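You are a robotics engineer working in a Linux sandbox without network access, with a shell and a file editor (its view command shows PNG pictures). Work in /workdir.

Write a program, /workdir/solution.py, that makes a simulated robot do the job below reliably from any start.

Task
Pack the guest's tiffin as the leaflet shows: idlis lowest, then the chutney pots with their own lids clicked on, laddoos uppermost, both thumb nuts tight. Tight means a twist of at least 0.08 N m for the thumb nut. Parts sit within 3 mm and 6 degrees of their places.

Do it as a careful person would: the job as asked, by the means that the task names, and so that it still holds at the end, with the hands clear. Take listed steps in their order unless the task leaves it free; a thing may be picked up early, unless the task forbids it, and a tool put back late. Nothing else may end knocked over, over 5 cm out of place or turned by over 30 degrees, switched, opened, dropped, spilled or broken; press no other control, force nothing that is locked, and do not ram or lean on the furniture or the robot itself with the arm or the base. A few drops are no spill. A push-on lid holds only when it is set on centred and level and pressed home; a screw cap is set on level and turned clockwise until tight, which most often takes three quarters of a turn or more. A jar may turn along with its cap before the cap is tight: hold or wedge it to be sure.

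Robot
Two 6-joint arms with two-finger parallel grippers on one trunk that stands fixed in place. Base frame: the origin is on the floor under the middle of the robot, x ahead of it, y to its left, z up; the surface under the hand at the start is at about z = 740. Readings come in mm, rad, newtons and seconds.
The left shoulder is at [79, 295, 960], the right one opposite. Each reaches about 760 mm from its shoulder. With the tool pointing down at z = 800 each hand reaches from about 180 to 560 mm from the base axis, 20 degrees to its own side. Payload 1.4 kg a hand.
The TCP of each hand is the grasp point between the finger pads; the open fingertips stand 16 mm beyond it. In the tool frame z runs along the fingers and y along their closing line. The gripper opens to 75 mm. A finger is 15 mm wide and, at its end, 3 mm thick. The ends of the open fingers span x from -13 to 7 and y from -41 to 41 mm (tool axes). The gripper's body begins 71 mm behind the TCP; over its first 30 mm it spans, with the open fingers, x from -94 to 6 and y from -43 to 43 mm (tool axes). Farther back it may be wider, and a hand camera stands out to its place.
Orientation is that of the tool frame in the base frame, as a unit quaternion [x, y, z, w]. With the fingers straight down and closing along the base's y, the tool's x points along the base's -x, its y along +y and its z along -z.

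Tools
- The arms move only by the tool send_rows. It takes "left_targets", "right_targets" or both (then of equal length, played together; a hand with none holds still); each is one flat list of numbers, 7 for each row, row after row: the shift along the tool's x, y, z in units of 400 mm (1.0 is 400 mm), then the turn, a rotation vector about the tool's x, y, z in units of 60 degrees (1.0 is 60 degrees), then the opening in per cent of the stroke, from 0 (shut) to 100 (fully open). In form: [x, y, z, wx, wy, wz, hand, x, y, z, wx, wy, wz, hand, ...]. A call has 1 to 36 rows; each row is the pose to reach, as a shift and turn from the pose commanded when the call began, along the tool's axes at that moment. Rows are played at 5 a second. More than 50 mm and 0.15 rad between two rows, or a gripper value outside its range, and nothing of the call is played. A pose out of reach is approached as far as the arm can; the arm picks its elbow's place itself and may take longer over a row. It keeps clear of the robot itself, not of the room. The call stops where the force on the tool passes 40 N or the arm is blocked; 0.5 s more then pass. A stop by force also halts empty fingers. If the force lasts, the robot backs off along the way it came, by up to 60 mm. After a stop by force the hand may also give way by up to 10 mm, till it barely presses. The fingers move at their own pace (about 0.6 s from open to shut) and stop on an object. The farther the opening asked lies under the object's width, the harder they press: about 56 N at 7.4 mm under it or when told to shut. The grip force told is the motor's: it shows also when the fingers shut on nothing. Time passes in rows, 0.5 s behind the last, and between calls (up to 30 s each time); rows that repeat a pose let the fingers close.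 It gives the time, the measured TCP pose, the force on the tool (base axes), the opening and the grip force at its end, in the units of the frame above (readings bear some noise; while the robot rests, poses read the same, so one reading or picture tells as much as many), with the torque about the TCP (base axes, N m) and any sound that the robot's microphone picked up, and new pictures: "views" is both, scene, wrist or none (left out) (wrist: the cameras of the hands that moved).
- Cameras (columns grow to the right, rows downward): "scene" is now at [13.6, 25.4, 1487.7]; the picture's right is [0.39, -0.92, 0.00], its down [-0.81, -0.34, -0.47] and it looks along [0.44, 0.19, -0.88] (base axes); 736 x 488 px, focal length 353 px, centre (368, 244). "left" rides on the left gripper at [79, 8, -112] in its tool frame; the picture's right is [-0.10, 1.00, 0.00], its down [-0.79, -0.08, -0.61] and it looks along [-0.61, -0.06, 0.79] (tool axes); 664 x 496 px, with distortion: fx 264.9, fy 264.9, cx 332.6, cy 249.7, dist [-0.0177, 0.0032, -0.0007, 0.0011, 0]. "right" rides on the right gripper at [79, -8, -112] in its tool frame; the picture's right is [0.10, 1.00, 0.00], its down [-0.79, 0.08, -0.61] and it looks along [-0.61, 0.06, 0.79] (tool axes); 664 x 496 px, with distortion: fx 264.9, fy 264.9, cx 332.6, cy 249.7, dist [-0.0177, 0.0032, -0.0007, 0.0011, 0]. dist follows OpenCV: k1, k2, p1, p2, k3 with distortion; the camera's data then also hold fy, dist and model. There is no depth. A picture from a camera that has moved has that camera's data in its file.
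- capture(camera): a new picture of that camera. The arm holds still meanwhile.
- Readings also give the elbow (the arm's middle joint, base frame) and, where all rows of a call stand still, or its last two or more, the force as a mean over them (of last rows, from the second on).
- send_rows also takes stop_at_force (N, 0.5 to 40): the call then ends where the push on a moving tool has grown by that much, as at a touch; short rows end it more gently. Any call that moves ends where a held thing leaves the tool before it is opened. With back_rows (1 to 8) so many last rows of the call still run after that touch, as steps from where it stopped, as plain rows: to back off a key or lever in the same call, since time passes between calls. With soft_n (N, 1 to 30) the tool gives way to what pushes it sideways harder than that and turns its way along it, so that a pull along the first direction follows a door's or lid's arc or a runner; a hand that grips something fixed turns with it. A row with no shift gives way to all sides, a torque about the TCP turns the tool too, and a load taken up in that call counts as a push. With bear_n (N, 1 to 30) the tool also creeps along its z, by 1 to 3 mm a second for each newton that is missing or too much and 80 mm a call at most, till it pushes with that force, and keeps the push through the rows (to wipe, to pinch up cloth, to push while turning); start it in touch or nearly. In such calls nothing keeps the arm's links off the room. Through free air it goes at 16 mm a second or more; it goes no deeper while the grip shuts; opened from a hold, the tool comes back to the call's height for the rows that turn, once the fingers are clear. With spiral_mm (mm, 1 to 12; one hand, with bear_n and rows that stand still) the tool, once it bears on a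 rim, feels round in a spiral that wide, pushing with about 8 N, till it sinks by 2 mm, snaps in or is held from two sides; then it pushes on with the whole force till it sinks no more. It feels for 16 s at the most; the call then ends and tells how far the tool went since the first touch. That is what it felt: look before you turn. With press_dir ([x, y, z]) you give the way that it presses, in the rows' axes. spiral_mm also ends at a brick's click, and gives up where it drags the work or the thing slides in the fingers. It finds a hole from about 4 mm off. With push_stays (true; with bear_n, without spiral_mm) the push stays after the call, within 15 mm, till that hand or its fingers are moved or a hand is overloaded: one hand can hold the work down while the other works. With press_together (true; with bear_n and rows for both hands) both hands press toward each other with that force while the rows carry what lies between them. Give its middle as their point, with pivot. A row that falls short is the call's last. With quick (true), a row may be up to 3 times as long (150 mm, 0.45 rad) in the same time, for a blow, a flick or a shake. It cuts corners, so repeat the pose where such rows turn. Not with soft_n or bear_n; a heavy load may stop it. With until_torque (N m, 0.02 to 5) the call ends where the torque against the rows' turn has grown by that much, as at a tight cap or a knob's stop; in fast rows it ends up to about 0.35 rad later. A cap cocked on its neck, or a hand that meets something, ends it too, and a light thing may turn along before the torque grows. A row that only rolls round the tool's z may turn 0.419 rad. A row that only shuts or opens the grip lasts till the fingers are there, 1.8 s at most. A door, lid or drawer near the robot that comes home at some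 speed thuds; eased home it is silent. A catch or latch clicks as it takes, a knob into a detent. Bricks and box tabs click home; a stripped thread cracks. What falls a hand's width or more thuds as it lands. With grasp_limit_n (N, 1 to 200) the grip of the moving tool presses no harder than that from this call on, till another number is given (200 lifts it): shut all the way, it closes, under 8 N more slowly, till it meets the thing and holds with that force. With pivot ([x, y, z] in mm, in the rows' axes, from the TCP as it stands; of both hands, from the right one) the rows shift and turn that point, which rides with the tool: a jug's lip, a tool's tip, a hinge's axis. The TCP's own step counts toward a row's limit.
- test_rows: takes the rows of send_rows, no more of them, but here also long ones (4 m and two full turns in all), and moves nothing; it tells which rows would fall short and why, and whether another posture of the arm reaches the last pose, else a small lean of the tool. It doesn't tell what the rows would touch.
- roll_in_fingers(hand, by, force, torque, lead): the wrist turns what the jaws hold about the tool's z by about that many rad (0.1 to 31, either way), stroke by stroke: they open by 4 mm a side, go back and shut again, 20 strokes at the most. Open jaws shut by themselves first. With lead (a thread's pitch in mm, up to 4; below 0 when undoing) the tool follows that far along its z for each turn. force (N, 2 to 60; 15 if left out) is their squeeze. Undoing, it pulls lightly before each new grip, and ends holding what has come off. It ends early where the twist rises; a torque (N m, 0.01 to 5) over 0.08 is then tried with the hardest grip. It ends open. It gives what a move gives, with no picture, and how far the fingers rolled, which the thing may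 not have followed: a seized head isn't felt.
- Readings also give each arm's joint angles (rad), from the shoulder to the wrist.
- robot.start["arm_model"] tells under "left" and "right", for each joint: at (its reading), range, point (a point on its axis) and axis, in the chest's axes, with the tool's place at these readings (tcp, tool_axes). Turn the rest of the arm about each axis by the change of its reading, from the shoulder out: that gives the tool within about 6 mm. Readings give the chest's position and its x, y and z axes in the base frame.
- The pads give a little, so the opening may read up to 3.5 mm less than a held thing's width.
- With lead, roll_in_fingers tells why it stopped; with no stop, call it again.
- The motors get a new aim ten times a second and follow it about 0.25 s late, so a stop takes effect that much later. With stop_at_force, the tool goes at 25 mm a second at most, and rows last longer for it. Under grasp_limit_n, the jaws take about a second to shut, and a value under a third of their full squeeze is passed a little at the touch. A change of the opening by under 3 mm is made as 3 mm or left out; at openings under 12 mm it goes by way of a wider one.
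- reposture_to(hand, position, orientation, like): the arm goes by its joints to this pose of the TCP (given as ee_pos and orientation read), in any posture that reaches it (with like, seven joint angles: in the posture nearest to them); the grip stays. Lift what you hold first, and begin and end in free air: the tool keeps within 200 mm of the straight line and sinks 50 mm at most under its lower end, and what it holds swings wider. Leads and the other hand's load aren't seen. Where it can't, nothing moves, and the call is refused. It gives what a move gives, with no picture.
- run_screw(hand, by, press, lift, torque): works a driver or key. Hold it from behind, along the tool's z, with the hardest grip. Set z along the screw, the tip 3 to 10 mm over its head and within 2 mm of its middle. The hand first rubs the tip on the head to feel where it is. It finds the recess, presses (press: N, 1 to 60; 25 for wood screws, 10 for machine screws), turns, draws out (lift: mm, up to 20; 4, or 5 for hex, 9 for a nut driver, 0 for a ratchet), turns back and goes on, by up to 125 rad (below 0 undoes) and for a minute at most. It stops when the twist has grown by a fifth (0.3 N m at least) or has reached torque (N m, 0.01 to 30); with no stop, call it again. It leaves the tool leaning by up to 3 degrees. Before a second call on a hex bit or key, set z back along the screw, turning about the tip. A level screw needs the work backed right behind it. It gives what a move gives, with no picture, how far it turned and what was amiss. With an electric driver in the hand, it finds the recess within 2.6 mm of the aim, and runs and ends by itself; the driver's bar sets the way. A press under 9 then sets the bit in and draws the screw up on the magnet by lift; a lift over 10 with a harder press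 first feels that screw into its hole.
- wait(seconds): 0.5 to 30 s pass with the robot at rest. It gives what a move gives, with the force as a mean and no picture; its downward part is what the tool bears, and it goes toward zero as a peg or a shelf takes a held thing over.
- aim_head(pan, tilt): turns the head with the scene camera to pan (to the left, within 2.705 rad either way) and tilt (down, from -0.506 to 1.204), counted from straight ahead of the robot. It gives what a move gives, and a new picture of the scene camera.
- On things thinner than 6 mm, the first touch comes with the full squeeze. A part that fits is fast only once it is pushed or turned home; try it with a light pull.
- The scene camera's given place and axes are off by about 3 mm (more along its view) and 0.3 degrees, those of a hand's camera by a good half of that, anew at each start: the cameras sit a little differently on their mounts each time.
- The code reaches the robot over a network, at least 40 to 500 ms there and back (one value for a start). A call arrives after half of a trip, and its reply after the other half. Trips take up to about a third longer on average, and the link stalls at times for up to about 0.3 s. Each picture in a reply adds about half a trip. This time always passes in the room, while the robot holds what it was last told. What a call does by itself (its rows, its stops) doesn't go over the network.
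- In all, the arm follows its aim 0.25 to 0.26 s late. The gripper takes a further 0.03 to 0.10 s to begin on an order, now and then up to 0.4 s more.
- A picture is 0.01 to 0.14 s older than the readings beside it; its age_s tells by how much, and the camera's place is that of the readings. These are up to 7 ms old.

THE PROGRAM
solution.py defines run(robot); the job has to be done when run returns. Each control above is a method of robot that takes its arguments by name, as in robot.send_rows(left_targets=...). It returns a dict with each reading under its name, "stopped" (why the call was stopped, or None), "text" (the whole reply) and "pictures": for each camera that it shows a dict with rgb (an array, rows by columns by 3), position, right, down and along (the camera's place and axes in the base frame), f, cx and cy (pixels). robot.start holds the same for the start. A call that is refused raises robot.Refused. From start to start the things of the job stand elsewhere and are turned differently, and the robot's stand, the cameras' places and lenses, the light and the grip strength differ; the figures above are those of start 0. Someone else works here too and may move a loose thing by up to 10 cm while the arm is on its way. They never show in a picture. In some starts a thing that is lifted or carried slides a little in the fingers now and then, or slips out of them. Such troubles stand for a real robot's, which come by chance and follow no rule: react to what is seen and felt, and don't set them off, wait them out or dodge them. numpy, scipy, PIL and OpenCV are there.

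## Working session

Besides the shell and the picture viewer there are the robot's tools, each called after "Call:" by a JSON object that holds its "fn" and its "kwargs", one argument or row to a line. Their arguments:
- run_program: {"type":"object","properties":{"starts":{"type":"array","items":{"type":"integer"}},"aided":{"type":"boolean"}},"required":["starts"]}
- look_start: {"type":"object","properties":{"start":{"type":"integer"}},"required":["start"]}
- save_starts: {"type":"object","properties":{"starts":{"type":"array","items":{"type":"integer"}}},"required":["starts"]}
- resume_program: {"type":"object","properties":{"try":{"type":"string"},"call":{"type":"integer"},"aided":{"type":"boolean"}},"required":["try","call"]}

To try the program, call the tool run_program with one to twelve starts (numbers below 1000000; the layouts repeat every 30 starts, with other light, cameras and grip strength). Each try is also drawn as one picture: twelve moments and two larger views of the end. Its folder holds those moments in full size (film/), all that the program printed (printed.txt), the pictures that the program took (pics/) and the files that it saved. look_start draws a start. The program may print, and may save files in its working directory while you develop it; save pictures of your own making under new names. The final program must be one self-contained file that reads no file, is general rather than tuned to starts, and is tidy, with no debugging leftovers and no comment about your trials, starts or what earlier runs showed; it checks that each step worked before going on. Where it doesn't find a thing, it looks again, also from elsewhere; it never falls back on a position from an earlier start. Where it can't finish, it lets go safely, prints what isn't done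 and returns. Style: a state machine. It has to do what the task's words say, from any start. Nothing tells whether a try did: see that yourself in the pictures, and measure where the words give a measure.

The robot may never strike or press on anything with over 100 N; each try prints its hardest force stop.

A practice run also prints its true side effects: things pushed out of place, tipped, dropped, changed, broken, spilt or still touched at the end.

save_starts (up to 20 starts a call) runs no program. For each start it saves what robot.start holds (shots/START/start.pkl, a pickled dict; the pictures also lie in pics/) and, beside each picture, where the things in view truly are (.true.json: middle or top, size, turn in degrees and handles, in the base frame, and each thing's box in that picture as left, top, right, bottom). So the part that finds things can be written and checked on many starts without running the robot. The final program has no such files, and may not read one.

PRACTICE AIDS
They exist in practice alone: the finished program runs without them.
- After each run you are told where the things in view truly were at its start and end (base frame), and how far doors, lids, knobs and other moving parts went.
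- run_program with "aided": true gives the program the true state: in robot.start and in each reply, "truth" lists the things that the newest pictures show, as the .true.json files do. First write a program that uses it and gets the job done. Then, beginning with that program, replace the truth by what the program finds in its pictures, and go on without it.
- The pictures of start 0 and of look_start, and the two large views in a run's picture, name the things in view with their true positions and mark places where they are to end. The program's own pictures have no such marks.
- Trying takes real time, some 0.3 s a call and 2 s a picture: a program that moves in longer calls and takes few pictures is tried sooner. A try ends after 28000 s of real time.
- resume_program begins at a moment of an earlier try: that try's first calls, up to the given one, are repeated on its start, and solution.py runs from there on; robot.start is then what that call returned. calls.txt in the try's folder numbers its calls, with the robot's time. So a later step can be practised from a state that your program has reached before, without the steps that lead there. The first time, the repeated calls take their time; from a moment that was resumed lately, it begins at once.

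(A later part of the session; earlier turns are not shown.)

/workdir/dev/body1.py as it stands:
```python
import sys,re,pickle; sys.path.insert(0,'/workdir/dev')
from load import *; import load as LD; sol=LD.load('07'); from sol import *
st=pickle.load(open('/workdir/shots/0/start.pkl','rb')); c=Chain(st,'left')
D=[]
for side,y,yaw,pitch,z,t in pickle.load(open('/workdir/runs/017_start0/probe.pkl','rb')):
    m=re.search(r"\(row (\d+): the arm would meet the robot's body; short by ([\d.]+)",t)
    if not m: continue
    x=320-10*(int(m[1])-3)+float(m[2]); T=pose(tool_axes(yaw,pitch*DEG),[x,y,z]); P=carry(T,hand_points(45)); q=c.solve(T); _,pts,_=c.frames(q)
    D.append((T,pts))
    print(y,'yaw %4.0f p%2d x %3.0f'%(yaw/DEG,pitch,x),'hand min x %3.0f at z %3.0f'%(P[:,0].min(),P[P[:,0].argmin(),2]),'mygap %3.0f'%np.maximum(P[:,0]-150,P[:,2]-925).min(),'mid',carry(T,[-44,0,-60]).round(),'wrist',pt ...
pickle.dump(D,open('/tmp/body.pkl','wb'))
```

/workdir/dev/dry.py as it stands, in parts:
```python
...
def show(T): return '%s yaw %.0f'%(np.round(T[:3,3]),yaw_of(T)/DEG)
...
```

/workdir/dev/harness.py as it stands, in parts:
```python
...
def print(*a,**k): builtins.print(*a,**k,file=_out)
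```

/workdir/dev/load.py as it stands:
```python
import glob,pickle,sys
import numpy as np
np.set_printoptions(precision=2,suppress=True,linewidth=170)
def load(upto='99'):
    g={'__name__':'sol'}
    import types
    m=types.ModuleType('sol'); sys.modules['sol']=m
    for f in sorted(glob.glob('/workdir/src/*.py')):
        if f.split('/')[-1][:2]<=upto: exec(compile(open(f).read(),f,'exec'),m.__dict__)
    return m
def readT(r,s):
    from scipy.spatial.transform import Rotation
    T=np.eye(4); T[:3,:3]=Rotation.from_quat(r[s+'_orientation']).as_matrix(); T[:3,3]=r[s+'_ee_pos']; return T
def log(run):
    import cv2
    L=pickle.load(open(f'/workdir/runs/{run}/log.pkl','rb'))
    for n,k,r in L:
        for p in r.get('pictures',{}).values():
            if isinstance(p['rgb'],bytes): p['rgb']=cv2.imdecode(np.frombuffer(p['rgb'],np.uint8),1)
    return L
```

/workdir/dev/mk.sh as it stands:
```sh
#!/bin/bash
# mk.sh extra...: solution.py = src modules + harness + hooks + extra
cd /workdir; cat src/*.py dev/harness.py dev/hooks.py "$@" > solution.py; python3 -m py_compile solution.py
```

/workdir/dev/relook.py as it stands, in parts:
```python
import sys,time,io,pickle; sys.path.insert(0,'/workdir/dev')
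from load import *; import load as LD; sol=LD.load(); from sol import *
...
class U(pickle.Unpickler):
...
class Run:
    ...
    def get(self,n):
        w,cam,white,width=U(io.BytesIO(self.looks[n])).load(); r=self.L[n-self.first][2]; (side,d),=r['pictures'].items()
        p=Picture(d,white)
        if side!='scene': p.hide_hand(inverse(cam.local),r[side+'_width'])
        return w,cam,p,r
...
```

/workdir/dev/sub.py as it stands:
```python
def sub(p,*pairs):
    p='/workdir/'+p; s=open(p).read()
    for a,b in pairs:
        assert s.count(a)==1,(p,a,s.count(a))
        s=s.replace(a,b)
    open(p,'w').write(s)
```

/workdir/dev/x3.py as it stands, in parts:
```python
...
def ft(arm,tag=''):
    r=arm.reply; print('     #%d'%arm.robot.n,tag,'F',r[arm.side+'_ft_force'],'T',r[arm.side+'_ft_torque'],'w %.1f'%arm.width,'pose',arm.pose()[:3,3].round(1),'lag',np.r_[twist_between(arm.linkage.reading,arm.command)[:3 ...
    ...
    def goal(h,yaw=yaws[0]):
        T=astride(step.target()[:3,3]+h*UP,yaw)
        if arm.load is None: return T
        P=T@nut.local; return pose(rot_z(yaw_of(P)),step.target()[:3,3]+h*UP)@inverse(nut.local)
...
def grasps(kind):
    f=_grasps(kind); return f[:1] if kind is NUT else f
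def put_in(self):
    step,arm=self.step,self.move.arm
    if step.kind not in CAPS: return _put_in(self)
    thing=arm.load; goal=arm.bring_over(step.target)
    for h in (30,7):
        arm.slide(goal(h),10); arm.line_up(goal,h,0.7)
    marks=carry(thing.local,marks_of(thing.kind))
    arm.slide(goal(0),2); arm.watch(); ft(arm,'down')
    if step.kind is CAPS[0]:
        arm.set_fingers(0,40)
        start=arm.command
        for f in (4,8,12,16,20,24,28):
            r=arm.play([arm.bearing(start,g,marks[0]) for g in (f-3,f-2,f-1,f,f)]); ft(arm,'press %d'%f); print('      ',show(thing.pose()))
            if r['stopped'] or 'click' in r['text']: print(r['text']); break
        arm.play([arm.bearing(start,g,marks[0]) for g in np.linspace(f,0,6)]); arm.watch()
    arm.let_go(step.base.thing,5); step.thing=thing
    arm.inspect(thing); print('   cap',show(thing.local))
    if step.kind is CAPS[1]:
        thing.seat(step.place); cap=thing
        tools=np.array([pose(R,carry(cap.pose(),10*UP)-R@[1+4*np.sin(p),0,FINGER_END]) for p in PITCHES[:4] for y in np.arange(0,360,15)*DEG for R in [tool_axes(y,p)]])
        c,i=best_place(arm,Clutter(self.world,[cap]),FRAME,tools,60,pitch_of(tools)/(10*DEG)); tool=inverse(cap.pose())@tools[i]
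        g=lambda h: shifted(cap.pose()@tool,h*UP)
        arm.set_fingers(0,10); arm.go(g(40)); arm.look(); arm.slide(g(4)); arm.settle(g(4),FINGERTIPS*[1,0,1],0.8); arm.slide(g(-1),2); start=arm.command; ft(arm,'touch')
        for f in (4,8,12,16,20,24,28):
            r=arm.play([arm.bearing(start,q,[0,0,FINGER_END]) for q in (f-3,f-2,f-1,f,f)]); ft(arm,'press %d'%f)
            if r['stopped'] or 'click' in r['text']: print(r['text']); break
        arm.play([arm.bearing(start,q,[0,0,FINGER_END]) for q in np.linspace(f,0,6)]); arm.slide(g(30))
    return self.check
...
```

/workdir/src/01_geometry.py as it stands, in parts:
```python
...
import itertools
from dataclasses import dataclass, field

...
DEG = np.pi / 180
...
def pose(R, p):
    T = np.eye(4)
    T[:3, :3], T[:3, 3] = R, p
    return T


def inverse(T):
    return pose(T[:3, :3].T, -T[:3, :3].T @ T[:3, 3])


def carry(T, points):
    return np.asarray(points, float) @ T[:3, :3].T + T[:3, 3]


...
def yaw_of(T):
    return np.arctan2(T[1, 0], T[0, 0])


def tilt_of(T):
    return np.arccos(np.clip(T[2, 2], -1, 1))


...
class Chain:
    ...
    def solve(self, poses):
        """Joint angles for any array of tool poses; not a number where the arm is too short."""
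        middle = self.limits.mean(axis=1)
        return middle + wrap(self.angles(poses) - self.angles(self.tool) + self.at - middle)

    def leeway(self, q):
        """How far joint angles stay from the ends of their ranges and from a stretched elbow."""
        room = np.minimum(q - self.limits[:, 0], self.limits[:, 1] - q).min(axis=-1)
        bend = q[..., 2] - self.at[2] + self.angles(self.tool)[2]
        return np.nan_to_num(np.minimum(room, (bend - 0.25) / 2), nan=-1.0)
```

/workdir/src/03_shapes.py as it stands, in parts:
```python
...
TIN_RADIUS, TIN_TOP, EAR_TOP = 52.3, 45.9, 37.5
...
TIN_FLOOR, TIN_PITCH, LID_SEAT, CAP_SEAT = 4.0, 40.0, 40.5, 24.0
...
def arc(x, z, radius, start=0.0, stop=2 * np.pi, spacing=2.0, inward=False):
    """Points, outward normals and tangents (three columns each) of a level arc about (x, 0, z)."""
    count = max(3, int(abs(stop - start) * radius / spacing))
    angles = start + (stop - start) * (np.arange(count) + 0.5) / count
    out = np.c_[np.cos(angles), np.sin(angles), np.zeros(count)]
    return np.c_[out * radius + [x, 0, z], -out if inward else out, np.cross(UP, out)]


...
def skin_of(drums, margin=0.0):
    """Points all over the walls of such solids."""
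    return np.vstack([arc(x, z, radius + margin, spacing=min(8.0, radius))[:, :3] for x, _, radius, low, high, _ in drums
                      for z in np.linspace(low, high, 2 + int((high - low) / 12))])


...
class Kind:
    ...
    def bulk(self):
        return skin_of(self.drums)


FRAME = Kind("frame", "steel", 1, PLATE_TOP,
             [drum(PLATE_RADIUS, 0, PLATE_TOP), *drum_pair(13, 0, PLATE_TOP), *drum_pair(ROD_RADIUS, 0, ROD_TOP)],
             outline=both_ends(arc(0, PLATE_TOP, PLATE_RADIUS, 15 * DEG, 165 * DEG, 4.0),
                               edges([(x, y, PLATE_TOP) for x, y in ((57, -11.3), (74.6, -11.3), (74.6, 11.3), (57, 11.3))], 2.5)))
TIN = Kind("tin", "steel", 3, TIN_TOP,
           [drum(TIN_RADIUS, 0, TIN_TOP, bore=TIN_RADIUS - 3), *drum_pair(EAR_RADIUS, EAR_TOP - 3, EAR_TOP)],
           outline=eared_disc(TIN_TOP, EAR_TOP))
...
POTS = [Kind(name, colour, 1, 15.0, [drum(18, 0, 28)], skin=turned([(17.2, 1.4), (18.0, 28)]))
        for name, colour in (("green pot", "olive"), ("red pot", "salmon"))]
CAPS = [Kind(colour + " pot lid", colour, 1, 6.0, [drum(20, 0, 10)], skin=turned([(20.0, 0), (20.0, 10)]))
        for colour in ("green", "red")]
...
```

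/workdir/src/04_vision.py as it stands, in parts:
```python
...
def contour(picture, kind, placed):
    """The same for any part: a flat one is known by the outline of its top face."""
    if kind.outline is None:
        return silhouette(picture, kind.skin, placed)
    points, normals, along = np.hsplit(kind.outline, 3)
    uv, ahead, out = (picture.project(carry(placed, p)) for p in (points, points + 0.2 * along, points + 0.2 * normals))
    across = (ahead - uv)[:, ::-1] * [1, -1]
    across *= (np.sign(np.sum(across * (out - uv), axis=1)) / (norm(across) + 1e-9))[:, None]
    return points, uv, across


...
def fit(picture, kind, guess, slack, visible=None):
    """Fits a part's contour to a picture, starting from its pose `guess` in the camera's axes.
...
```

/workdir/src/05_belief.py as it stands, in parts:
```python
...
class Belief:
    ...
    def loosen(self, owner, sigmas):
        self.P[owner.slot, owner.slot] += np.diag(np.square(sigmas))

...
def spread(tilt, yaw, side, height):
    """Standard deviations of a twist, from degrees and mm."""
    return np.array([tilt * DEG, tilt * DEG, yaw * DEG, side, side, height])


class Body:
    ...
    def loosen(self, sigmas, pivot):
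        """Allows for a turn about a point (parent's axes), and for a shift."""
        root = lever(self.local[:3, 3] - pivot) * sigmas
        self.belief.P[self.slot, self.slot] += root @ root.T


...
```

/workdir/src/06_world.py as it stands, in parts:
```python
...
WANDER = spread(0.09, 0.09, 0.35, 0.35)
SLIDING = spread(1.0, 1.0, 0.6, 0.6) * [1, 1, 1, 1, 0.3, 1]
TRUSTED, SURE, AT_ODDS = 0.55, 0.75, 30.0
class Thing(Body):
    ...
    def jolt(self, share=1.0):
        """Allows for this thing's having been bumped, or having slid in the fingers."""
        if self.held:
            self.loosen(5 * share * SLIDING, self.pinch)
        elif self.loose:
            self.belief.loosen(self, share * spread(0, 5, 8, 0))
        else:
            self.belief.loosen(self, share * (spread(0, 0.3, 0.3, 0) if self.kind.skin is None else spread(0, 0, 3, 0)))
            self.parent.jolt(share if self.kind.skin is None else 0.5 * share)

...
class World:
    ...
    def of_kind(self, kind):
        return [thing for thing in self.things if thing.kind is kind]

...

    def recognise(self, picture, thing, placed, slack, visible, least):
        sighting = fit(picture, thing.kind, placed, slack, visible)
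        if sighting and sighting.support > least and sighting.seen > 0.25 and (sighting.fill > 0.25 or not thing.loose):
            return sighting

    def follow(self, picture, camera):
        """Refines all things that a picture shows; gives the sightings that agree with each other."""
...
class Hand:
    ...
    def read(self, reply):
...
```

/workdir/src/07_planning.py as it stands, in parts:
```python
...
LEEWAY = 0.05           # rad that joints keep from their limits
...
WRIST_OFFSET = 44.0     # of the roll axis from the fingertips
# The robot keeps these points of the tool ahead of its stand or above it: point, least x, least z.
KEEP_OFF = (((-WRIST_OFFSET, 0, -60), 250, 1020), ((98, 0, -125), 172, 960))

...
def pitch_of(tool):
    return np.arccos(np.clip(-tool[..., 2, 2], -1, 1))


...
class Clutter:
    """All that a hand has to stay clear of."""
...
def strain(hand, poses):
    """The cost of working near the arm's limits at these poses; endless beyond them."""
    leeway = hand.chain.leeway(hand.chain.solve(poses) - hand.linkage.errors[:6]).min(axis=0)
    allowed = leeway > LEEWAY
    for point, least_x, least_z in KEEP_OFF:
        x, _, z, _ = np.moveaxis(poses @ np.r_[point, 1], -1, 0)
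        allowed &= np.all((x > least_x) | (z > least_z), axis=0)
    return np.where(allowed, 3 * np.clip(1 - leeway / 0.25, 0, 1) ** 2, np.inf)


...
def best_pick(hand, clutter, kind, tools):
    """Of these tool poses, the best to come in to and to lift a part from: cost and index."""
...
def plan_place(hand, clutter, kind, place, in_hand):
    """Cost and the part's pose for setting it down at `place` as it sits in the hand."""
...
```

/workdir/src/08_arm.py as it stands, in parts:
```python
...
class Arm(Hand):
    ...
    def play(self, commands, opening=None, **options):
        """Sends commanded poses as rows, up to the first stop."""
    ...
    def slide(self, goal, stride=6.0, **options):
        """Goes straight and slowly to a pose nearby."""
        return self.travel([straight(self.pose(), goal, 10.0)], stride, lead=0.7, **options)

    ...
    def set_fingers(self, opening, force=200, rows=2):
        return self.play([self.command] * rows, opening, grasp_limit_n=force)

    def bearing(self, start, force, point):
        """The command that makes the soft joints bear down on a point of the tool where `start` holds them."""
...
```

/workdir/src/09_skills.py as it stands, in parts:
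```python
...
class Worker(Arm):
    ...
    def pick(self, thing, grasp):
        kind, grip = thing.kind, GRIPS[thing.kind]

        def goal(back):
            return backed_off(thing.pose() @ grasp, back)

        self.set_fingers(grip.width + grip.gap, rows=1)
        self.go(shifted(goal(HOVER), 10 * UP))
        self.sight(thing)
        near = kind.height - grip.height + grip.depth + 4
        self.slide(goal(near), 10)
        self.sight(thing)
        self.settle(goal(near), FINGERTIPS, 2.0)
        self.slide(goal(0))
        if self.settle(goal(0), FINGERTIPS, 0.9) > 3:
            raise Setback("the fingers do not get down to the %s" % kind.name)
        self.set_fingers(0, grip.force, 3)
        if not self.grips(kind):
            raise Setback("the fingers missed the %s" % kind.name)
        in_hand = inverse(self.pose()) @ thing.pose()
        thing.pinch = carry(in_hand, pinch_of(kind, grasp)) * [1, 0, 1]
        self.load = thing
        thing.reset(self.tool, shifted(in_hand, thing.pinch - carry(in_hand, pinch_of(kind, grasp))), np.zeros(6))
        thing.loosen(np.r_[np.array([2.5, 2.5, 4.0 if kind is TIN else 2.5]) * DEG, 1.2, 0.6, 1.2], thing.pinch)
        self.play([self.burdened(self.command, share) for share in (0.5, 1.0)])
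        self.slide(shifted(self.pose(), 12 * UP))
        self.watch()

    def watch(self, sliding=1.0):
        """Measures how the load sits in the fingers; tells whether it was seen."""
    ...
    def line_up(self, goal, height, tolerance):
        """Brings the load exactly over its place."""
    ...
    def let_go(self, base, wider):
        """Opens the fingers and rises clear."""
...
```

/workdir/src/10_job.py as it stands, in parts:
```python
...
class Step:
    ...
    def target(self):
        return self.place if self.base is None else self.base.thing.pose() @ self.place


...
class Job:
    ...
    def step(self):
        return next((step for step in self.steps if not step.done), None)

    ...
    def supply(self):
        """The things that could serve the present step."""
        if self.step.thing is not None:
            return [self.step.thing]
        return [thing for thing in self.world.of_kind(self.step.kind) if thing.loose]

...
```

View /tmp/m.png

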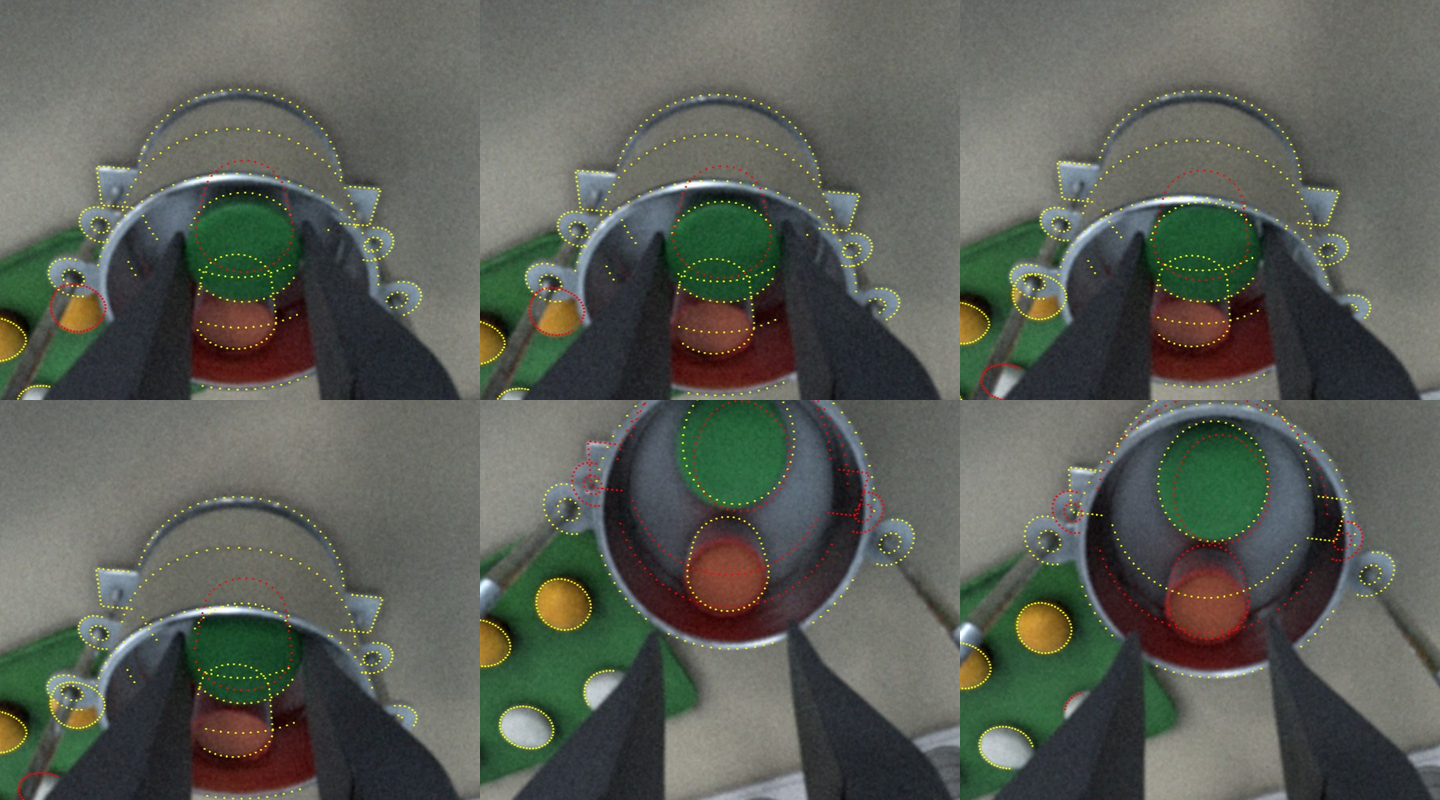

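```bash
cd /workdir; export OMP_NUM_THREADS=1; python3 - <<'E'
import pickle
for run,first in (('016_start2',0),('019_start2',230)):
    L=pickle.load(open(f'runs/{run}/log.pkl','rb')); last=None
    for i,(n,k,r) in enumerate(L):
        if r.get('pictures') and i+first>150:
            T=[(t['name'][:9],t['centre'],t['tilt'],t['foot_top_z']) for t in r['truth'] if 'pot' in t['name'] and t['centre'][2]>790]
            if T!=last: print(run,i+first,T); last=T
E
grep -n "green pot" runs/016_start2/out.txt | sed -n 1,22p | cut -c1-175
```

```text
016_start2 151 []
016_start2 174 [('green chu', [348.0, 171.0, 934.0], 1, [919.0, 948.0])]
016_start2 176 [('green chu', [346.0, 171.0, 851.0], 3, [835.0, 866.0])]
016_start2 182 [('green chu', [348.0, 172.0, 848.0], 3, [833.0, 864.0])]
016_start2 184 [('green chu', [349.0, 172.0, 808.0], 2, [793.0, 823.0])]
016_start2 192 [('green chu', [350.0, 171.0, 803.0], 0, [789.0, 817.0])]
016_start2 210 [('green chu', [350.0, 171.0, 803.0], 0, [789.0, 817.0]), ('red chutn', [387.0, 146.0, 931.0], 0, [917.0, 945.0])]
016_start2 212 [('green chu', [350.0, 171.0, 803.0], 0, [789.0, 817.0]), ('red chutn', [387.0, 150.0, 853.0], 2, [839.0, 868.0])]
016_start2 215 [('green chu', [350.0, 171.0, 803.0], 0, [789.0, 817.0]), ('red chutn', [387.0, 149.0, 849.0], 1, [834.0, 863.0])]
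016_start2 217 [('green chu', [350.0, 171.0, 803.0], 0, [789.0, 817.0]), ('red chutn', [388.0, 149.0, 809.0], 1, [795.0, 824.0])]
016_start2 220 [('green chu', [350.0, 171.0, 803.0], 0, [789.0, 817.0]), ('red chutn', [387.0, 148.0, 806.0], 2, [792.0, 821.0])]
016_start2 228 [('green chu', [350.0, 171.0, 803.0], 0, [789.0, 817.0]), ('red chutn', [390.0, 147.0, 803.0], 0, [789.0, 817.0])]
016_start2 327 [('green chu', [350.0, 171.0, 803.0], 0, [789.0, 817.0]), ('red chutn', [388.0, 147.0, 805.0], 8, [788.0, 822.0])]
016_start2 330 [('green chu', [350.0, 171.0, 803.0], 0, [789.0, 817.0]), ('red chutn', [386.0, 148.0, 805.0], 10, [788.0, 823.0])]
016_start2 339 [('green chu', [349.0, 171.0, 803.0], 0, [789.0, 817.0]), ('red chutn', [387.0, 146.0, 803.0], 0, [789.0, 817.0])]
016_start2 342 [('green chu', [350.0, 171.0, 803.0], 0, [789.0, 817.0]), ('red chutn', [387.0, 147.0, 803.0], 0, [789.0, 817.0])]
019_start2 230 [('green chu', [350.0, 171.0, 803.0], 0, [789.0, 817.0]), ('red chutn', [390.0, 147.0, 803.0], 0, [789.0, 817.0])]
019_start2 276 [('green chu', [345.0, 173.0, 803.0], 0, [789.0, 817.0]), ('red chutn', [390.0, 147.0, 803.0], 0, [789.0, 817.0])]
019_start2 281 [('green chu', [344.0, 173.0, 803.0], 0, [789.0, 817.0]), ('red chutn', [390.0, 149.0, 803.0], 0, [789.0, 817.0])]
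97:#161 == choose step 3 green pot
98:   plan left green pot [243.5 182.5 740.1] yaw -0.4 tilt 0.1 pitch 0 to [349.3 172.5 787.7] yaw 59.9 tilt 0.2 0.5s
99:#161 == fetch step 3 green pot
101:  #164 look 8 green pot 0.75/1.00 [243.5 182.3 740.2] yaw -0.7 tilt 0.1 | truth [243. 181. 754.] yaw -143 tilt 0 z [740.0, 768.0]
102:  #166 look 6 green pot 0.69/1.00 [243.5 182.3 740.2] yaw -1.2 tilt 0.1 | truth [243. 181. 754.] yaw -143 tilt 0 z [740.0, 768.0]
106:#172 == put_in step 3 green pot
107:  #174 look 15 green pot 0.89/0.58 [349.4 173.5 920. ] yaw -79.5 tilt 3.4 | truth [348. 171. 934.] yaw 139 tilt 1 z [919.0, 948.0] inhand [-2.6  3.2  0.2  0.3  0.5 -0.2]
108:  #176 look 12 green pot 0.96/0.58 [347.6 172.  837.4] yaw -80.5 tilt 1.3 | truth [346. 171. 851.] yaw 139 tilt 3 z [835.0, 866.0] inhand [-0.1 -1.2  0.1 -0.1  0.  -0.4]
110:  #182 look 12 green pot 0.89/0.58 [349.2 172.8 835. ] yaw -79.8 tilt 1.4 | truth [348. 172. 848.] yaw 139 tilt 3 z [833.0, 864.0] inhand [ 0.7 -1.2 -0.  -0.1 -0.1  0.1]
111:  #184 look 11 green pot 0.62/0.33 [349.1 172.7 794.7] yaw -79.8 tilt 0.9 | truth [349. 172. 808.] yaw 139 tilt 2 z [793.0, 823.0] inhand [ 0.2 -0.2  0.1 -0.1  0.  -0. ]
114:#191 == check step 3 green pot
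115:  #192 look 11 green pot 0.62/0.67 [351.1 171.9 789.1] yaw 59.9 tilt 0.5 | truth [350. 171. 803.] yaw 139 tilt 0 z [789.0, 817.0]
116:  #194 look 14 green pot 0.56/1.00 [350.7 172.3 789.6] yaw 59.8 tilt 0.5 | truth [350. 171. 803.] yaw 139 tilt 0 z [789.0, 817.0]
117:   RESULT green pot [ 0.5 21.2  4.1] yaw -0.2 tilt 0.3 off [ 0.5 -1.8  1.6]
142:#230 == choose step 5 green pot lid
143:   plan left green pot lid [278.4  -5.2 740.3] yaw 1.7 tilt 0.2 pitch 0 to [351.1 172.7 814.7] yaw 59.6 tilt 2.2 1.2s
144:#230 == fetch step 5 green pot lid
146:  #233 look 10 green pot lid 0.71/1.00 [278.4  -5.2 740.3] yaw 1.8 tilt 0.2
147:  #235 look 8 green pot lid 0.88/1.00 [278.4  -5.1 740.3] yaw 1.7 tilt 0.2
151:#239 == put_in step 5 green pot lid
152:  #241 look 14 green pot lid 0.90/0.65 [350.4 172.2 921.2] yaw 69.5 tilt 2.8 inhand [ 1.1  0.5 -0.  -0.  -0.1  0.7]
153:  #243 look 14 green pot lid 0.90/0.65 [350.6 173.4 845.6] yaw 69.9 tilt 2.0 inhand [-1.3 -0.2 -0.  -0.1  0.2 -0.1]
```

```bash
cd /workdir; export OMP_NUM_THREADS=1
cat > /tmp/e.py <<'E'
import sys; sys.path.insert(0,'/workdir/dev')
from sub import sub
sub('src/01_geometry.py',('from dataclasses import dataclass, field','from dataclasses import dataclass, replace'))
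sub('src/03_shapes.py',
('''        return skin_of(self.drums)

''','''        return skin_of(self.drums)

    @functools.cached_property
    def in_shade(self):
        """How it looks inside a tin, where an upright wall is too dark to show."""
        *_, radius, _, top, rounding = self.drums[0]
        return self if rounding or self.skin is None else replace(self, outline=arc(0, top, radius, spacing=2.5))

'''))
sub('src/04_vision.py',('''        if kind.outline is None:
            turns -=''','''        if kind.skin is not None:
            turns -='''))
sub('src/06_world.py',
('''        if self.held:
            self.loosen(5 * share * SLIDING, self.pinch)
''','''        if self.held:
            self.loosen(share * (SLIDING if self.kind.skin is None else SLIDING * [0.3, 0.5, 0, 1, 1, 1]), self.pinch)
'''),
('SLIDING = spread(1.0, 1.0, 0.6, 0.6) * [1, 1, 1, 1, 0.3, 1]','SLIDING = spread(5, 5, 3, 3) * [1, 1, 1, 1, 0.3, 1]'),
('''    def recognise(self, picture, thing, placed, slack, visible, least):
        sighting = fit(picture, thing.kind, placed, slack, visible)
''','''    def tin_around(self, point):
        for tin in self.of_kind(TIN):
            x, y, z = carry(inverse(tin.pose()), point)
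            if np.hypot(x, y) < TIN_RADIUS and 0 < z < TIN_TOP:
                return tin

    def recognise(self, picture, thing, placed, slack, visible, least):
        kind = thing.kind.in_shade if self.tin_around(thing.pose()[:3, 3]) else thing.kind
        sighting = fit(picture, kind, placed, slack, visible)
'''))
sub('src/09_skills.py',
('''        thing.loosen(np.r_[np.array([2.5, 2.5, 4.0 if kind is TIN else 2.5]) * DEG, 1.2, 0.6, 1.2], thing.pinch)
''','''        thing.loosen(spread(2.5, 4.0, 1.0, 1.2) if kind.skin is None else spread(0.8, 0, 0.8, 1.0), thing.pinch)
'''))
E
python3 /tmp/e.py; cat > /tmp/r1.py <<'E'
import sys; sys.path.insert(0,'/workdir/dev')
from relook import *
for run,ns in (('019_start2',(250,252,258,281,282,284)),('016_start2',(184,192,194,217,220,228,230,241,307,309,321))):
  R=Run(run)
  for n in ns:
    if n not in R.looks: continue
    o=''
    for shade in (0,1):
        w,cam,p,r=R.get(n)
        if not shade: w.tin_around=lambda p:None
        f=w.follow(p,cam)
        for t in w.things:
            if t.kind in POTS+CAPS and not t.loose and t.pose()[2,3]<830: o+=' %s %s %s;'%(t.kind.name[0]+t.kind.name[-1],'%.2f/%.2f'%(f[t].support,f[t].seen) if t in f else '--',t.pose()[:3,3].round(1))
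        o+=' ||'
    print(n,o)
E
python3 /tmp/r1.py
```

```text
250  gt -- [350.3 173.  789.1]; rt 0.67/0.38 [390.6 149.9 788.4]; || gt 1.00/0.49 [350.6 172.7 789.1]; rt -- [391.4 148.7 789.1]; ||
252  gd 0.81/0.65 [351.4 172.1 821.3]; gt -- [350.4 172.9 789.1]; rt 0.95/0.40 [390.2 149.8 788.1]; || gd 0.94/0.62 [350.7 172.4 821.6]; gt -- [350.4 172.9 789.1]; rt 0.77/0.58 [390.2 149.7 788.1]; ||
258  gd 0.91/0.67 [354.7 171.4 814.9]; gt -- [350.2 172.9 789.2]; rt 0.79/0.40 [389.9 149.9 788. ]; || gd 0.97/0.64 [350.1 173.7 819.5]; gt -- [350.2 172.9 789.2]; rt 0.67/0.60 [389.9 149.9 788. ]; ||
281  gd 0.94/1.00 [344.6 176.6 810.8]; gt -- [350.  175.9 789.4]; rt 0.83/0.88 [389.5 152.  787.6]; || gd 0.98/1.00 [344.  176.8 811.4]; gt -- [350.1 175.8 789.4]; rt 1.00/1.00 [389.6 152.  787.6]; ||
282  gd 0.92/1.00 [345.3 173.7 810.6]; gt -- [350.3 174.7 789.4]; rt -- [389.8 151.3 787.5]; || gd 0.90/1.00 [346.1 173.  810.4]; gt -- [351.3 173.8 789.4]; rt 0.98/1.00 [391.2 149.9 787.6]; ||
284  gd 0.98/1.00 [345.4 173.8 810.2]; gt -- [350.  175.4 789.4]; rt -- [389.3 151.8 787.5]; || gd 0.96/1.00 [345.3 173.8 810.3]; gt 0.56/0.56 [346.4 176.5 789.4]; rt -- [389.3 151.8 787.5]; ||
184  gt 0.65/0.35 [349.5 172.  794.6]; || gt 1.00/0.51 [349.2 172.4 794.7]; ||
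192  gt 0.68/0.65 [352.8 172.7 788.8]; || gt 1.00/0.82 [351.  171.7 789.3]; ||
194  gt 0.71/1.00 [352.7 170.7 788.9]; || gt 1.00/1.00 [350.4 172.5 789.8]; ||
217  gt 0.88/0.33 [350.5 172.9 790.3]; rt -- [389.8 150.2 796.1]; || gt 0.81/0.58 [350.9 172.9 790.2]; rt -- [389.7 150.2 796.2]; ||
220  gt 0.77/0.27 [350.3 173.3 790.7]; rt -- [388.9 149.7 793.2]; || gt 0.67/0.47 [350.4 173.2 790.7]; rt -- [388.9 149.7 793.2]; ||
228  gt 0.89/0.40 [350.2 173.2 790.8]; rt 0.92/0.50 [388.4 150.6 787.8]; || gt 0.77/0.78 [350.2 173.2 790.7]; rt 0.78/1.00 [389.5 148.5 788.2]; ||
230  gt 0.83/0.62 [350.2 173.  790.7]; rt 0.77/0.65 [389.1 150.1 787.8]; || gt 0.91/1.00 [350.5 172.8 790.5]; rt 0.76/1.00 [389.5 149.5 787.6]; ||
241  gt 0.73/1.00 [349.8 173.1 790.6]; rt -- [391.2 148.6 789.9]; || gt 1.00/1.00 [349.9 173.1 790.6]; rt -- [391.2 148.6 789.9]; ||
307  gd 0.80/0.31 [362.7 166.4 816.9]; gt -- [355.2 173.3 795.6]; rt 1.00/0.50 [390.4 148.5 790.8]; || gd 0.81/0.42 [362.9 166.4 816.7]; gt -- [355.3 173.3 795.6]; rt 1.00/0.73 [390.6 148.7 790.8]; ||
309  gd -- [362.8 166.2 816.9]; gt -- [355.3 173.1 795.5]; rt 0.65/0.35 [390.6 148.2 790.7]; || gd -- [362.7 166.2 816.9]; gt -- [355.3 173.1 795.5]; rt 0.74/0.60 [391.  148.3 790.4]; ||
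321  gd -- [362.9 166.1 817. ]; gt -- [355.5 173.  795.5]; rt -- [390.6 148.2 791.1]; rd 0.89/0.75 [395.6 147.7 827.1]; || gd -- [362.9 166.1 817. ]; gt -- [355.5 173.  795.5]; rt -- [390.6 148.2 791.1]; rd 1.00/0.66 [395.5 147.5 827.3]; ||
```

```bash
cd /workdir; export OMP_NUM_THREADS=1; python3 dev/body1.py > /dev/null; cat > /tmp/b2.py <<'E'
import sys,pickle; sys.path.insert(0,'/workdir/dev')
from load import *; import load as LD; sol=LD.load('07'); from sol import *
D=pickle.load(open('/tmp/body.pkl','rb')); T=np.array([d[0] for d in D]); T=T[np.abs(T[:,1,3])<320]
mid=(T@[-44,0,-60,1])[:,0]; cam=(T@[79,0,-112,1])
A=T[(mid<248)&(mid>222)&(cam[:,0]>200)]
best=[]
for x in range(-60,-10,2):
  for z in range(-120,-20,4):
    v=(A@[x,0,z,1])[:,0]; best.append((np.percentile(v,90)-np.percentile(v,10),x,z,np.median(v),v.max()))
print(len(A),sorted(best)[:4])
B=T[(mid>255)]
best=[]
for x in range(40,120,4):
  for z in range(-160,-80,4):
    v=(B@[x,0,z,1])[:,0]; best.append((np.percentile(v,90)-np.percentile(v,10),x,z,np.median(v),v.max()))
print(len(B),sorted(best)[:4])
for t in T[(cam[:,0]<190)]: print('p %.0f'%(pitch_of(t)/DEG),(t@[79,0,-112,1])[:3].round(),(t@[-44,0,-60,1])[0].round(),end='; ')
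E
python3 /tmp/b2.py
```

```text
27 [(np.float64(9.505345931987847), -54, -72, np.float64(235.49452408051997), np.float64(241.9528919816067)), (np.float64(9.520339843470367), -56, -76, np.float64(235.33363507813272), np.float64(242.46966575870326)), (np.float64(9.537133470528374), -48, -64, np.float64(236.52562219165586), np.float64(241.79957046748447)), (np.float64(9.58386462609181), -48, -56, np.float64(236.5383430315026), np.float64(241.79957046748447))]
21 [(np.float64(11.494852020594891), 96, -88, np.float64(185.4485728596266), np.float64(195.29435477267594)), (np.float64(11.810380499365692), 92, -88, np.float64(188.98611738410813), np.float64(197.4618687993569)), (np.float64(11.919862845774901), 108, -100, np.float64(170.07287657854516), np.float64(182.5362621865877)), (np.float64(11.925001843491344), 100, -96, np.float64(178.34479869550273), np.float64(188.79181269263307))]
p 24 [186. -92. 826.] 303.0; p 45 [184. -84. 779.] 292.0; p 24 [ 190. -162.  826.] 323.0; p 45 [ 188. -163.  779.] 311.0; p 0 [ 148. -201.  868.] 241.0; p 0 [184.  69. 868.] 245.0; p 24 [177. 102. 826.] 243.0; p 45 [175. 118. 779.] 236.0; p 0 [119.  28. 868.] 234.0; p 24 [189.  41. 826.] 314.0; p 45 [179.  47. 779.] 295.0; p 0 [109. -20. 868.] 228.0; p 45 [187. -34. 779.] 307.0; p 0 [164. -60. 868.] 244.0; p 0 [160. 177. 868.] 244.0; p 24 [183. 206. 826.] 275.0; p 45 [178. 218. 779.] 263.0; p 0 [100. 129. 868.] 222.0; p 45 [182. 136. 779.] 305.0; p 0 [129.  83. 868.] 238.0; p 0 [188.  49. 868.] 243.0; p 0 [150. 351. 868.] 244.0; p 24 [185. 376. 826.] 287.0; p 45 [178. 387. 779.] 272.0; p 0 [127. 300. 868.] 250.0; p 45 [183. 300. 779.] 307.0; p 0 [148. 249. 868.] 243.0; 
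```

```bash
cd /workdir; export OMP_NUM_THREADS=1; python3 - <<'E'
import pickle,re,glob
seen={}
for f in glob.glob('runs/01[3-9]*/log.pkl'):
    L=pickle.load(open(f,'rb'))
    for i,(n,k,r) in enumerate(L[1:]):
        for l in r['text'].split('\n'):
            if ('short' in l or 'reach' in l) and n=='send_rows': seen.setdefault(re.sub(r'[\d.]+','N',l)[:250],(f,i+1,l[:300],r['stopped']))
for v in seen.values(): print(v)
E
cat > /tmp/e.py <<'E'
import sys; sys.path.insert(0,'/workdir/dev')
from sub import sub
sub('src/07_planning.py',
('KEEP_OFF = (((-WRIST_OFFSET, 0, -60), 250, 1020), ((98, 0, -125), 172, 960))','KEEP_OFF = (((-54, 0, -72), 238, 1020), ((79, 0, -112), 188, 950))'),
('''    allowed = leeway > LEEWAY
    for point, least_x, least_z in KEEP_OFF:
        x, _, z, _ = np.moveaxis(poses @ np.r_[point, 1], -1, 0)
        allowed &= np.all((x > least_x) | (z > least_z), axis=0)
    return np.where(allowed, 3 * np.clip(1 - leeway / 0.25, 0, 1) ** 2, np.inf)
''','''    cost = np.where(leeway > LEEWAY, 3 * np.clip(1 - leeway / 0.25, 0, 1) ** 2, np.inf)
    for point, least_x, least_z in KEEP_OFF:
        x, _, z, _ = np.moveaxis(poses @ np.r_[point, 1], -1, 0)
        room = np.maximum(x - least_x, z - least_z).min(axis=0)
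        cost += np.where(room > 0, 8 * np.clip(1 - room / 20, 0, 1) ** 2, np.inf)
    return cost
'''))
s=open('/workdir/dev/x3.py').read()
a=s.index("    if step.kind is CAPS[0]:\n        arm.set_fingers(0,40)"); b=s.index("    arm.let_go(step.base.thing,5)")
s=s[:a]+'''    if step.kind is CAPS[0]:
        for f in (4,10,16,22,28,34):
            start=arm.command
            r=arm.play([arm.bearing(start,g,marks[0]) for g in [*np.linspace(0,f,8),f,f]]); ft(arm,'press %d'%f); print('      ',show(thing.pose()))
            odd=[l for l in r['text'].split('\\n') if not l.startswith(('left','right','clock','chest','head','picture'))]; print(odd)
            if not r['stopped']: arm.play([arm.bearing(start,g,marks[0]) for g in np.linspace(f,0,6)])
            arm.watch(); arm.slide(goal(14)); arm.watch()
            pots=[(t['centre'],t['tilt']) for t in self.robot.truth if t['name'].startswith('green chu')]; print('   POT',pots)
            arm.line_up(goal,7,0.7); arm.slide(goal(0),2); arm.watch()
            if pots and pots[0][0][2]>806: break
'''+s[b:]
s=s.replace("for f in (4,8,12,16,20,24,28):","for f in (4,8,12,16,20,24,28,32):")
open('/workdir/dev/x3.py','w').write(s)
E
python3 /tmp/e.py; dev/mk.sh dev/x3.py
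```

```text
('runs/016_start2/log.pkl', 33, "right hand out of reach, approached as far as the arm can: row 3 (row 3: the arm would meet the robot's body; short by 7.0 mm and 0.0 rad)", None)
('runs/016_start2/log.pkl', 203, "left hand out of reach, approached as far as the arm can: row 3 (row 3: the arm would meet the robot's body; short by 3.0 mm and 0.0 rad)", None)
('runs/018_start21/log.pkl', 306, 'right hand out of reach, approached as far as the arm can: row 2 (row 2: joint 6 at its end (1 is at the shoulder); short by 4.0 mm and 0.017 rad)', None)
```

Call:
{"fn": "resume_program", "kwargs": {
  "try": "016_start2",
  "call": 230,
  "aided": true
}}

```text
start 2: the program ran to its end; ended at 593 s after 77 calls; force stops 0; side effects: none; picture: runs/020_start2/film.png
truly, at the start (base frame, mm): tiffin frame middle [467.0, 232.0, 823.0], turned 118.0 degrees; tiffin tin middle [248.0, 378.0, 763.0], turned 107.0 degrees; tiffin tin middle [271.0, 571.0, 763.0], turned 0.0 degrees; tiffin tin middle [395.0, 415.0, 763.0], turned -90.0 degrees; tiffin lid middle [543.0, 606.0, 752.0], turned -101.0 degrees; tiffin handle middle [254.0, 119.0, 761.0], turned 1.0 degrees; small idli middle [462.0, 25.0, 754.0], turned -90.0 degrees; small idli middle [462.0, -55.0, 754.0], turned -90.0 degrees; small idli middle [462.0, -135.0, 754.0], turned -90.0 degrees; laddoo middle [386.0, 43.0, 759.0], turned -90.0 degrees; laddoo middle [386.0, -22.0, 759.0], turned -90.0 degrees; laddoo middle [386.0, -87.0, 759.0], turned -90.0 degrees; laddoo middle [386.0, -152.0, 759.0], turned -90.0 degrees; green chutney pot middle [243.0, 181.0, 754.0], turned -143.0 degrees; red chutney pot middle [214.0, -203.0, 754.0], turned 78.0 degrees; thumb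 nut middle [212.0, 23.0, 746.0], turned -98.0 degrees
truly, at the end (base frame, mm): tiffin frame middle [369.0, 158.0, 823.0], turned 60.0 degrees; tiffin tin middle [248.0, 378.0, 763.0], turned 107.0 degrees; tiffin tin middle [368.0, 159.0, 808.0], turned -120.0 degrees; tiffin tin middle [369.0, 159.0, 768.0], turned -120.0 degrees; tiffin lid middle [543.0, 606.0, 752.0], turned -101.0 degrees; tiffin handle middle [310.0, -149.0, 761.0], turned -90.0 degrees; small idli middle [462.0, 25.0, 754.0], turned -90.0 degrees; small idli middle [462.0, -55.0, 754.0], turned -90.0 degrees; small idli middle [462.0, -135.0, 754.0], turned -90.0 degrees; laddoo middle [386.0, 43.0, 759.0], turned -90.0 degrees; laddoo middle [386.0, -22.0, 759.0], turned -90.0 degrees; laddoo middle [386.0, -87.0, 759.0], turned -90.0 degrees; laddoo middle [386.0, -152.0, 759.0], turned -90.0 degrees; green chutney pot middle [350.0, 169.0, 803.0], turned 136.0 degrees; red chutney pot middle [390.0, 147.0, 803.0], turned 167.0 degrees; thumb nut middle [212.0, 23.0, 746.0], turned -98.0 degrees
```

```bash
cd /workdir; cut -c1-200 runs/020_start2/out.txt | sed 's/| clock.*//' | tail -n +11 | grep -v settle | head -70
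```

```text
#242 == put_in step 5 green pot lid
  #244 look 14 green pot lid 0.97/0.67 [349.8 172.7 921.2] yaw 69.7 tilt 1.1 inhand [ 0.1  0.8  0.   0.2  0.  -0.2]
  #246 look 15 green pot lid 1.00/0.67 [350.6 172.5 845.3] yaw 69.9 tilt 0.8 inhand [-0.3 -0.2 -0.  -0.1  0.   0. ]
  #248 look 15 green pot lid 0.88/0.67 [350.6 172.5 842.6] yaw 69.9 tilt 0.7 inhand [ 0.1 -0.3 -0.   0.1  0.  -0. ]
  #250 look 13 green pot lid 0.97/0.60 [352.7 171.3 821.6] yaw 70.1 tilt 0.6 inhand [ 0.1 -0.3  0.   0.2 -0.  -0.1]
  #252 look 12 green pot lid 1.00/0.62 [351.  172.2 820.5] yaw 70.1 tilt 0.3 inhand [ 0.2  0.2 -0.   0.2  0.  -0.3]
  #254 look 12 green pot lid 1.00/0.62 [350.  173.1 814.9] yaw 70.1 tilt 0.5 inhand [ 0.2 -0.1 -0.  -0.2 -0.1  0. ]
     #254 down F [-0.3, -1.1, 0.3] T [0.07, 0.03, 0.01] w 40.9 pose [350.2 173.  831.5] lag [ 0.1  0.3  0.   0.6 -0.  -3.8] 
     #255 press 4 F [-2.4, 0.6, 3.5] T [-0.04, -0.02, 0.04] w 40.9 pose [350.4 173.3 828.2] lag [ 0.   0.4  0.   0.3  0.4 -7.4] 
       [350.2 173.5 811.6] yaw 70.2 tilt 0.3
[]
  #257 look 12 green pot lid 0.97/0.62 [351.3 173.  812.7] yaw 70.1 tilt 0.4 inhand [ 0.1 -0.  -0.  -0.1  0.1  0.1]
  #259 look 13 green pot lid 0.93/0.60 [350.1 173.6 824.4] yaw 70.1 tilt 0.2 inhand [-0.2 -0.2 -0.   0.4 -0.  -0.1]
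   POT [([350.0, 171.0, 803.0], 0)]
  #260 look 13 green pot lid 0.87/0.60 [349.8 173.6 824.7] yaw 70.1 tilt 0.5 inhand [-0.1 -0.3 -0.   0.2 -0.  -0.2]
  #265 look 12 green pot lid 1.00/0.60 [350.8 172.1 820.4] yaw 69.6 tilt 0.1 inhand [ 0.1  0.1 -0.  -0.1  0.  -0. ]
  #267 look 12 green pot lid 0.87/0.62 [351.7 171.8 816.7] yaw 69.8 tilt 0.5 inhand [ 0.1 -0.3 -0.  -0.4 -0.   0.3]
     #268 press 10 F [-1.1, 0.3, 8.8] T [-0.02, 0.02, -0.04] w 40.9 pose [351.9 171.7 827.2] lag [ -0.    0.3   0.2  -0.2   1.4 -15.4] 
       [351.7 171.9 810.6] yaw 69.8 tilt 0.3
[]
  #270 look 12 green pot lid 0.93/0.60 [351.4 172.3 812.6] yaw 69.9 tilt 0.6 inhand [ 0.1  0.6 -0.  -0.1 -0.  -0.5]
  #272 look 14 green pot lid 0.93/0.60 [351.4 172.3 827.6] yaw 70.0 tilt 0.5 inhand [-0.2  0.1  0.   0.7  0.1 -0.4]
   POT [([351.0, 171.0, 803.0], 0)]
  #273 look 14 green pot lid 0.93/0.60 [351.4 172.3 827.7] yaw 70.0 tilt 0.6 inhand [-0.1 -0.1 -0.  -0.1  0.  -0. ]
  #278 look 12 green pot lid 1.00/0.60 [351.  172.6 820.3] yaw 69.9 tilt 0.3 inhand [ 0.   0.2 -0.   0.   0.  -0.3]
  #280 look 12 green pot lid 0.97/0.62 [350.9 172.7 815.7] yaw 69.9 tilt 0.3 inhand [ 0.3 -0.2 -0.  -0.3  0.   0.2]
   #281 heard: snap
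     #281 press 16 F [-1.6, -0.4, 10.4] T [-0.01, -0.04, 0.02] w 40.3 pose [351.8 172.4 820.1] lag [  0.3   0.8  -0.1  -2.4   0.9 -18.8] 
       [351.4 172.7 804.4] yaw 69.9 tilt 0.4
['heard: snap']
  #283 look 12 green pot lid 1.00/0.58 [350.9 172.9 813.6] yaw 69.8 tilt 0.9 inhand [ 0.   0.4  0.  -1.2 -0.2 -4.6]
  #285 look 13 green pot lid 0.83/0.58 [351.2 172.6 827.5] yaw 70.1 tilt 1.4 inhand [-0.5 -1.1 -0.   0.8  0.1 -0.4]
   POT [([351.0, 171.0, 820.0], 0)]
  #286 look 13 green pot lid 0.83/0.58 [350.6 172.9 828.1] yaw 70.2 tilt 1.2 inhand [-0.3  0.2 -0.   0.5  0.1 -0.7]
  #290 look 12 green pot lid 0.93/0.54 [350.7 171.9 821.7] yaw 69.8 tilt 0.6 inhand [ 0.   0.5 -0.  -0.2 -0.  -0.1]
  #292 look 12 green pot lid 1.00/0.56 [350.7 171.3 814.9] yaw 69.8 tilt 0.5 inhand [ 0.3 -0.1 -0.  -0.3  0.   0.1]
    #294 fingers 45.3 -> 45.3  F 0.1
  #297 look 12 green pot lid 0.98/1.00 [350.8 171.  811.4] yaw 59.9 tilt 0.9
   cap [-1.4 -0.6 21.9] yaw 0.0 tilt 0.8
#297 == check step 5 green pot lid
  #298 look 12 green pot lid 1.00/1.00 [352.5 169.9 810.9] yaw 60.0 tilt 0.9
  #300 look 13 green pot lid 0.94/1.00 [350.8 170.7 810.8] yaw 60.1 tilt 0.8
   SEEN [-1.5 -0.6 21.4] yaw 0.1 tilt 0.7 [-1.5 -0.6 -2.6] [0.3 0.4 0.9]
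   RESULT green pot lid [-1.5 -0.6 24. ] yaw 0.0 tilt 0.0 off [-1.5 -0.6  0. ]
#300 == choose step 6 red pot lid
   SETBACK neither hand can take the red pot lid
#300 == recover step 6 red pot lid
    #301 fingers 51.3 -> 51.1  F 0.0
  #303 look 14 green pot lid 0.98/1.00 [350.7 171.  813.3] yaw 59.9 tilt 0.1
#303 == choose step 6 red pot lid
   SETBACK neither hand can take the red pot lid
#303 == recover step 6 red pot lid
    #304 fingers 57.1 -> 57.4  F 0.1
  #306 look 15 green pot lid 1.00/1.00 [350.4 171.  812.9] yaw 59.9 tilt 0.1
#306 == choose step 6 red pot lid
   SETBACK neither hand can take the red pot lid
#306 == recover step 6 red pot lid
    #307 fingers 63.4 -> 63.2  F 0.1
Traceback (most recent call last):
  File "solution.py", line 2115, in dev_run
    try: state=state()
               ~~~~~^^
  File "solution.py", line 2003, in recover
    arm.slide(lifted(arm, arm.pose(), arm.pose()[2, 3] + 70), 14)
    ~~~~~~~~~^^^^^^^^^^^^^^^^^^^^^^^^^^^^^^^^^^^^^^^^^^^^^^^^^^^^
  File "solution.py", line 1550, in slide
    return self.travel([straight(self.pose(), goal, 10.0)], stride, lead=0.7, **options)
                        ~~~~~~~~^^^^^^^^^^^^^^^^^^^^^^^^^
  File "solution.py", line 1276, in straight
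    twist = twist_between(start, end)
```

```bash
cd /workdir; export OMP_NUM_THREADS=1
cat > dev/st.py <<'E'
import sys,time,io,pickle,glob; sys.path.insert(0,'/workdir/dev')
from relook import *
def state(run,call): return U(open(glob.glob(f'/workdir/runs/{run}/state_{call:04d}*')[0],'rb')).load()
def show(T): return '%s yaw %.0f tilt %.0f'%(np.round(T[:3,3],1),yaw_of(T)/DEG,tilt_of(T)/DEG)
E
cat > /tmp/k.py <<'E'
import sys; sys.path.insert(0,'/workdir/dev')
from st import *
L=log('016_start2'); T=readT(L[301][2],'left'); print(show(T),(T@[-54,0,-72,1])[:3],(T@[79,0,-112,1])[:3])
job=state('020_start2',300); cap=job.supply()[0]
for arm in job.arms:
  for fam in grasps(cap.kind):
    tools=cap.pose()@fam; c,i=best_pick(arm,Clutter(job.world),cap.kind,tools)
    lee=arm.chain.leeway(arm.chain.solve(tools)-arm.linkage.errors[:6]); x=(tools@[-54,0,-72,1])[:,0]
    print(arm.side,round(pitch_of(fam[0])/DEG),c,i,x[lee>0.05].max(initial=0).round(), plan_place(arm,Clutter(job.world,[cap]),cap.kind,job.step.target(),inverse(fam[0]))[0])
E
python3 /tmp/k.py
```

```text
[209.  -66.7 763. ] yaw 24 tilt 133 [220.64 -56.3  851.64] [329.54  -4.51 782.72]
left 0 inf None 255.0 16.288379638198784
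left 8 inf None 243.0 7.42726672856551
left 16 inf None 230.0 3.3130059589054
left 24 inf None 216.0 2.084101627370674
left 32 inf None 202.0 2.0968907185416388
left 39 inf None 212.0 2.1084243275376036
left 45 inf None 220.0 2.1215615410123734
right 0 inf None 255.0 inf
right 8 inf None 243.0 inf
right 16 inf None 230.0 inf
right 24 inf None 216.0 inf
right 32 inf None 202.0 21.230673701217576
right 39 inf None 211.0 18.889411385118756
right 45 inf None 218.0 20.092477922317812
```

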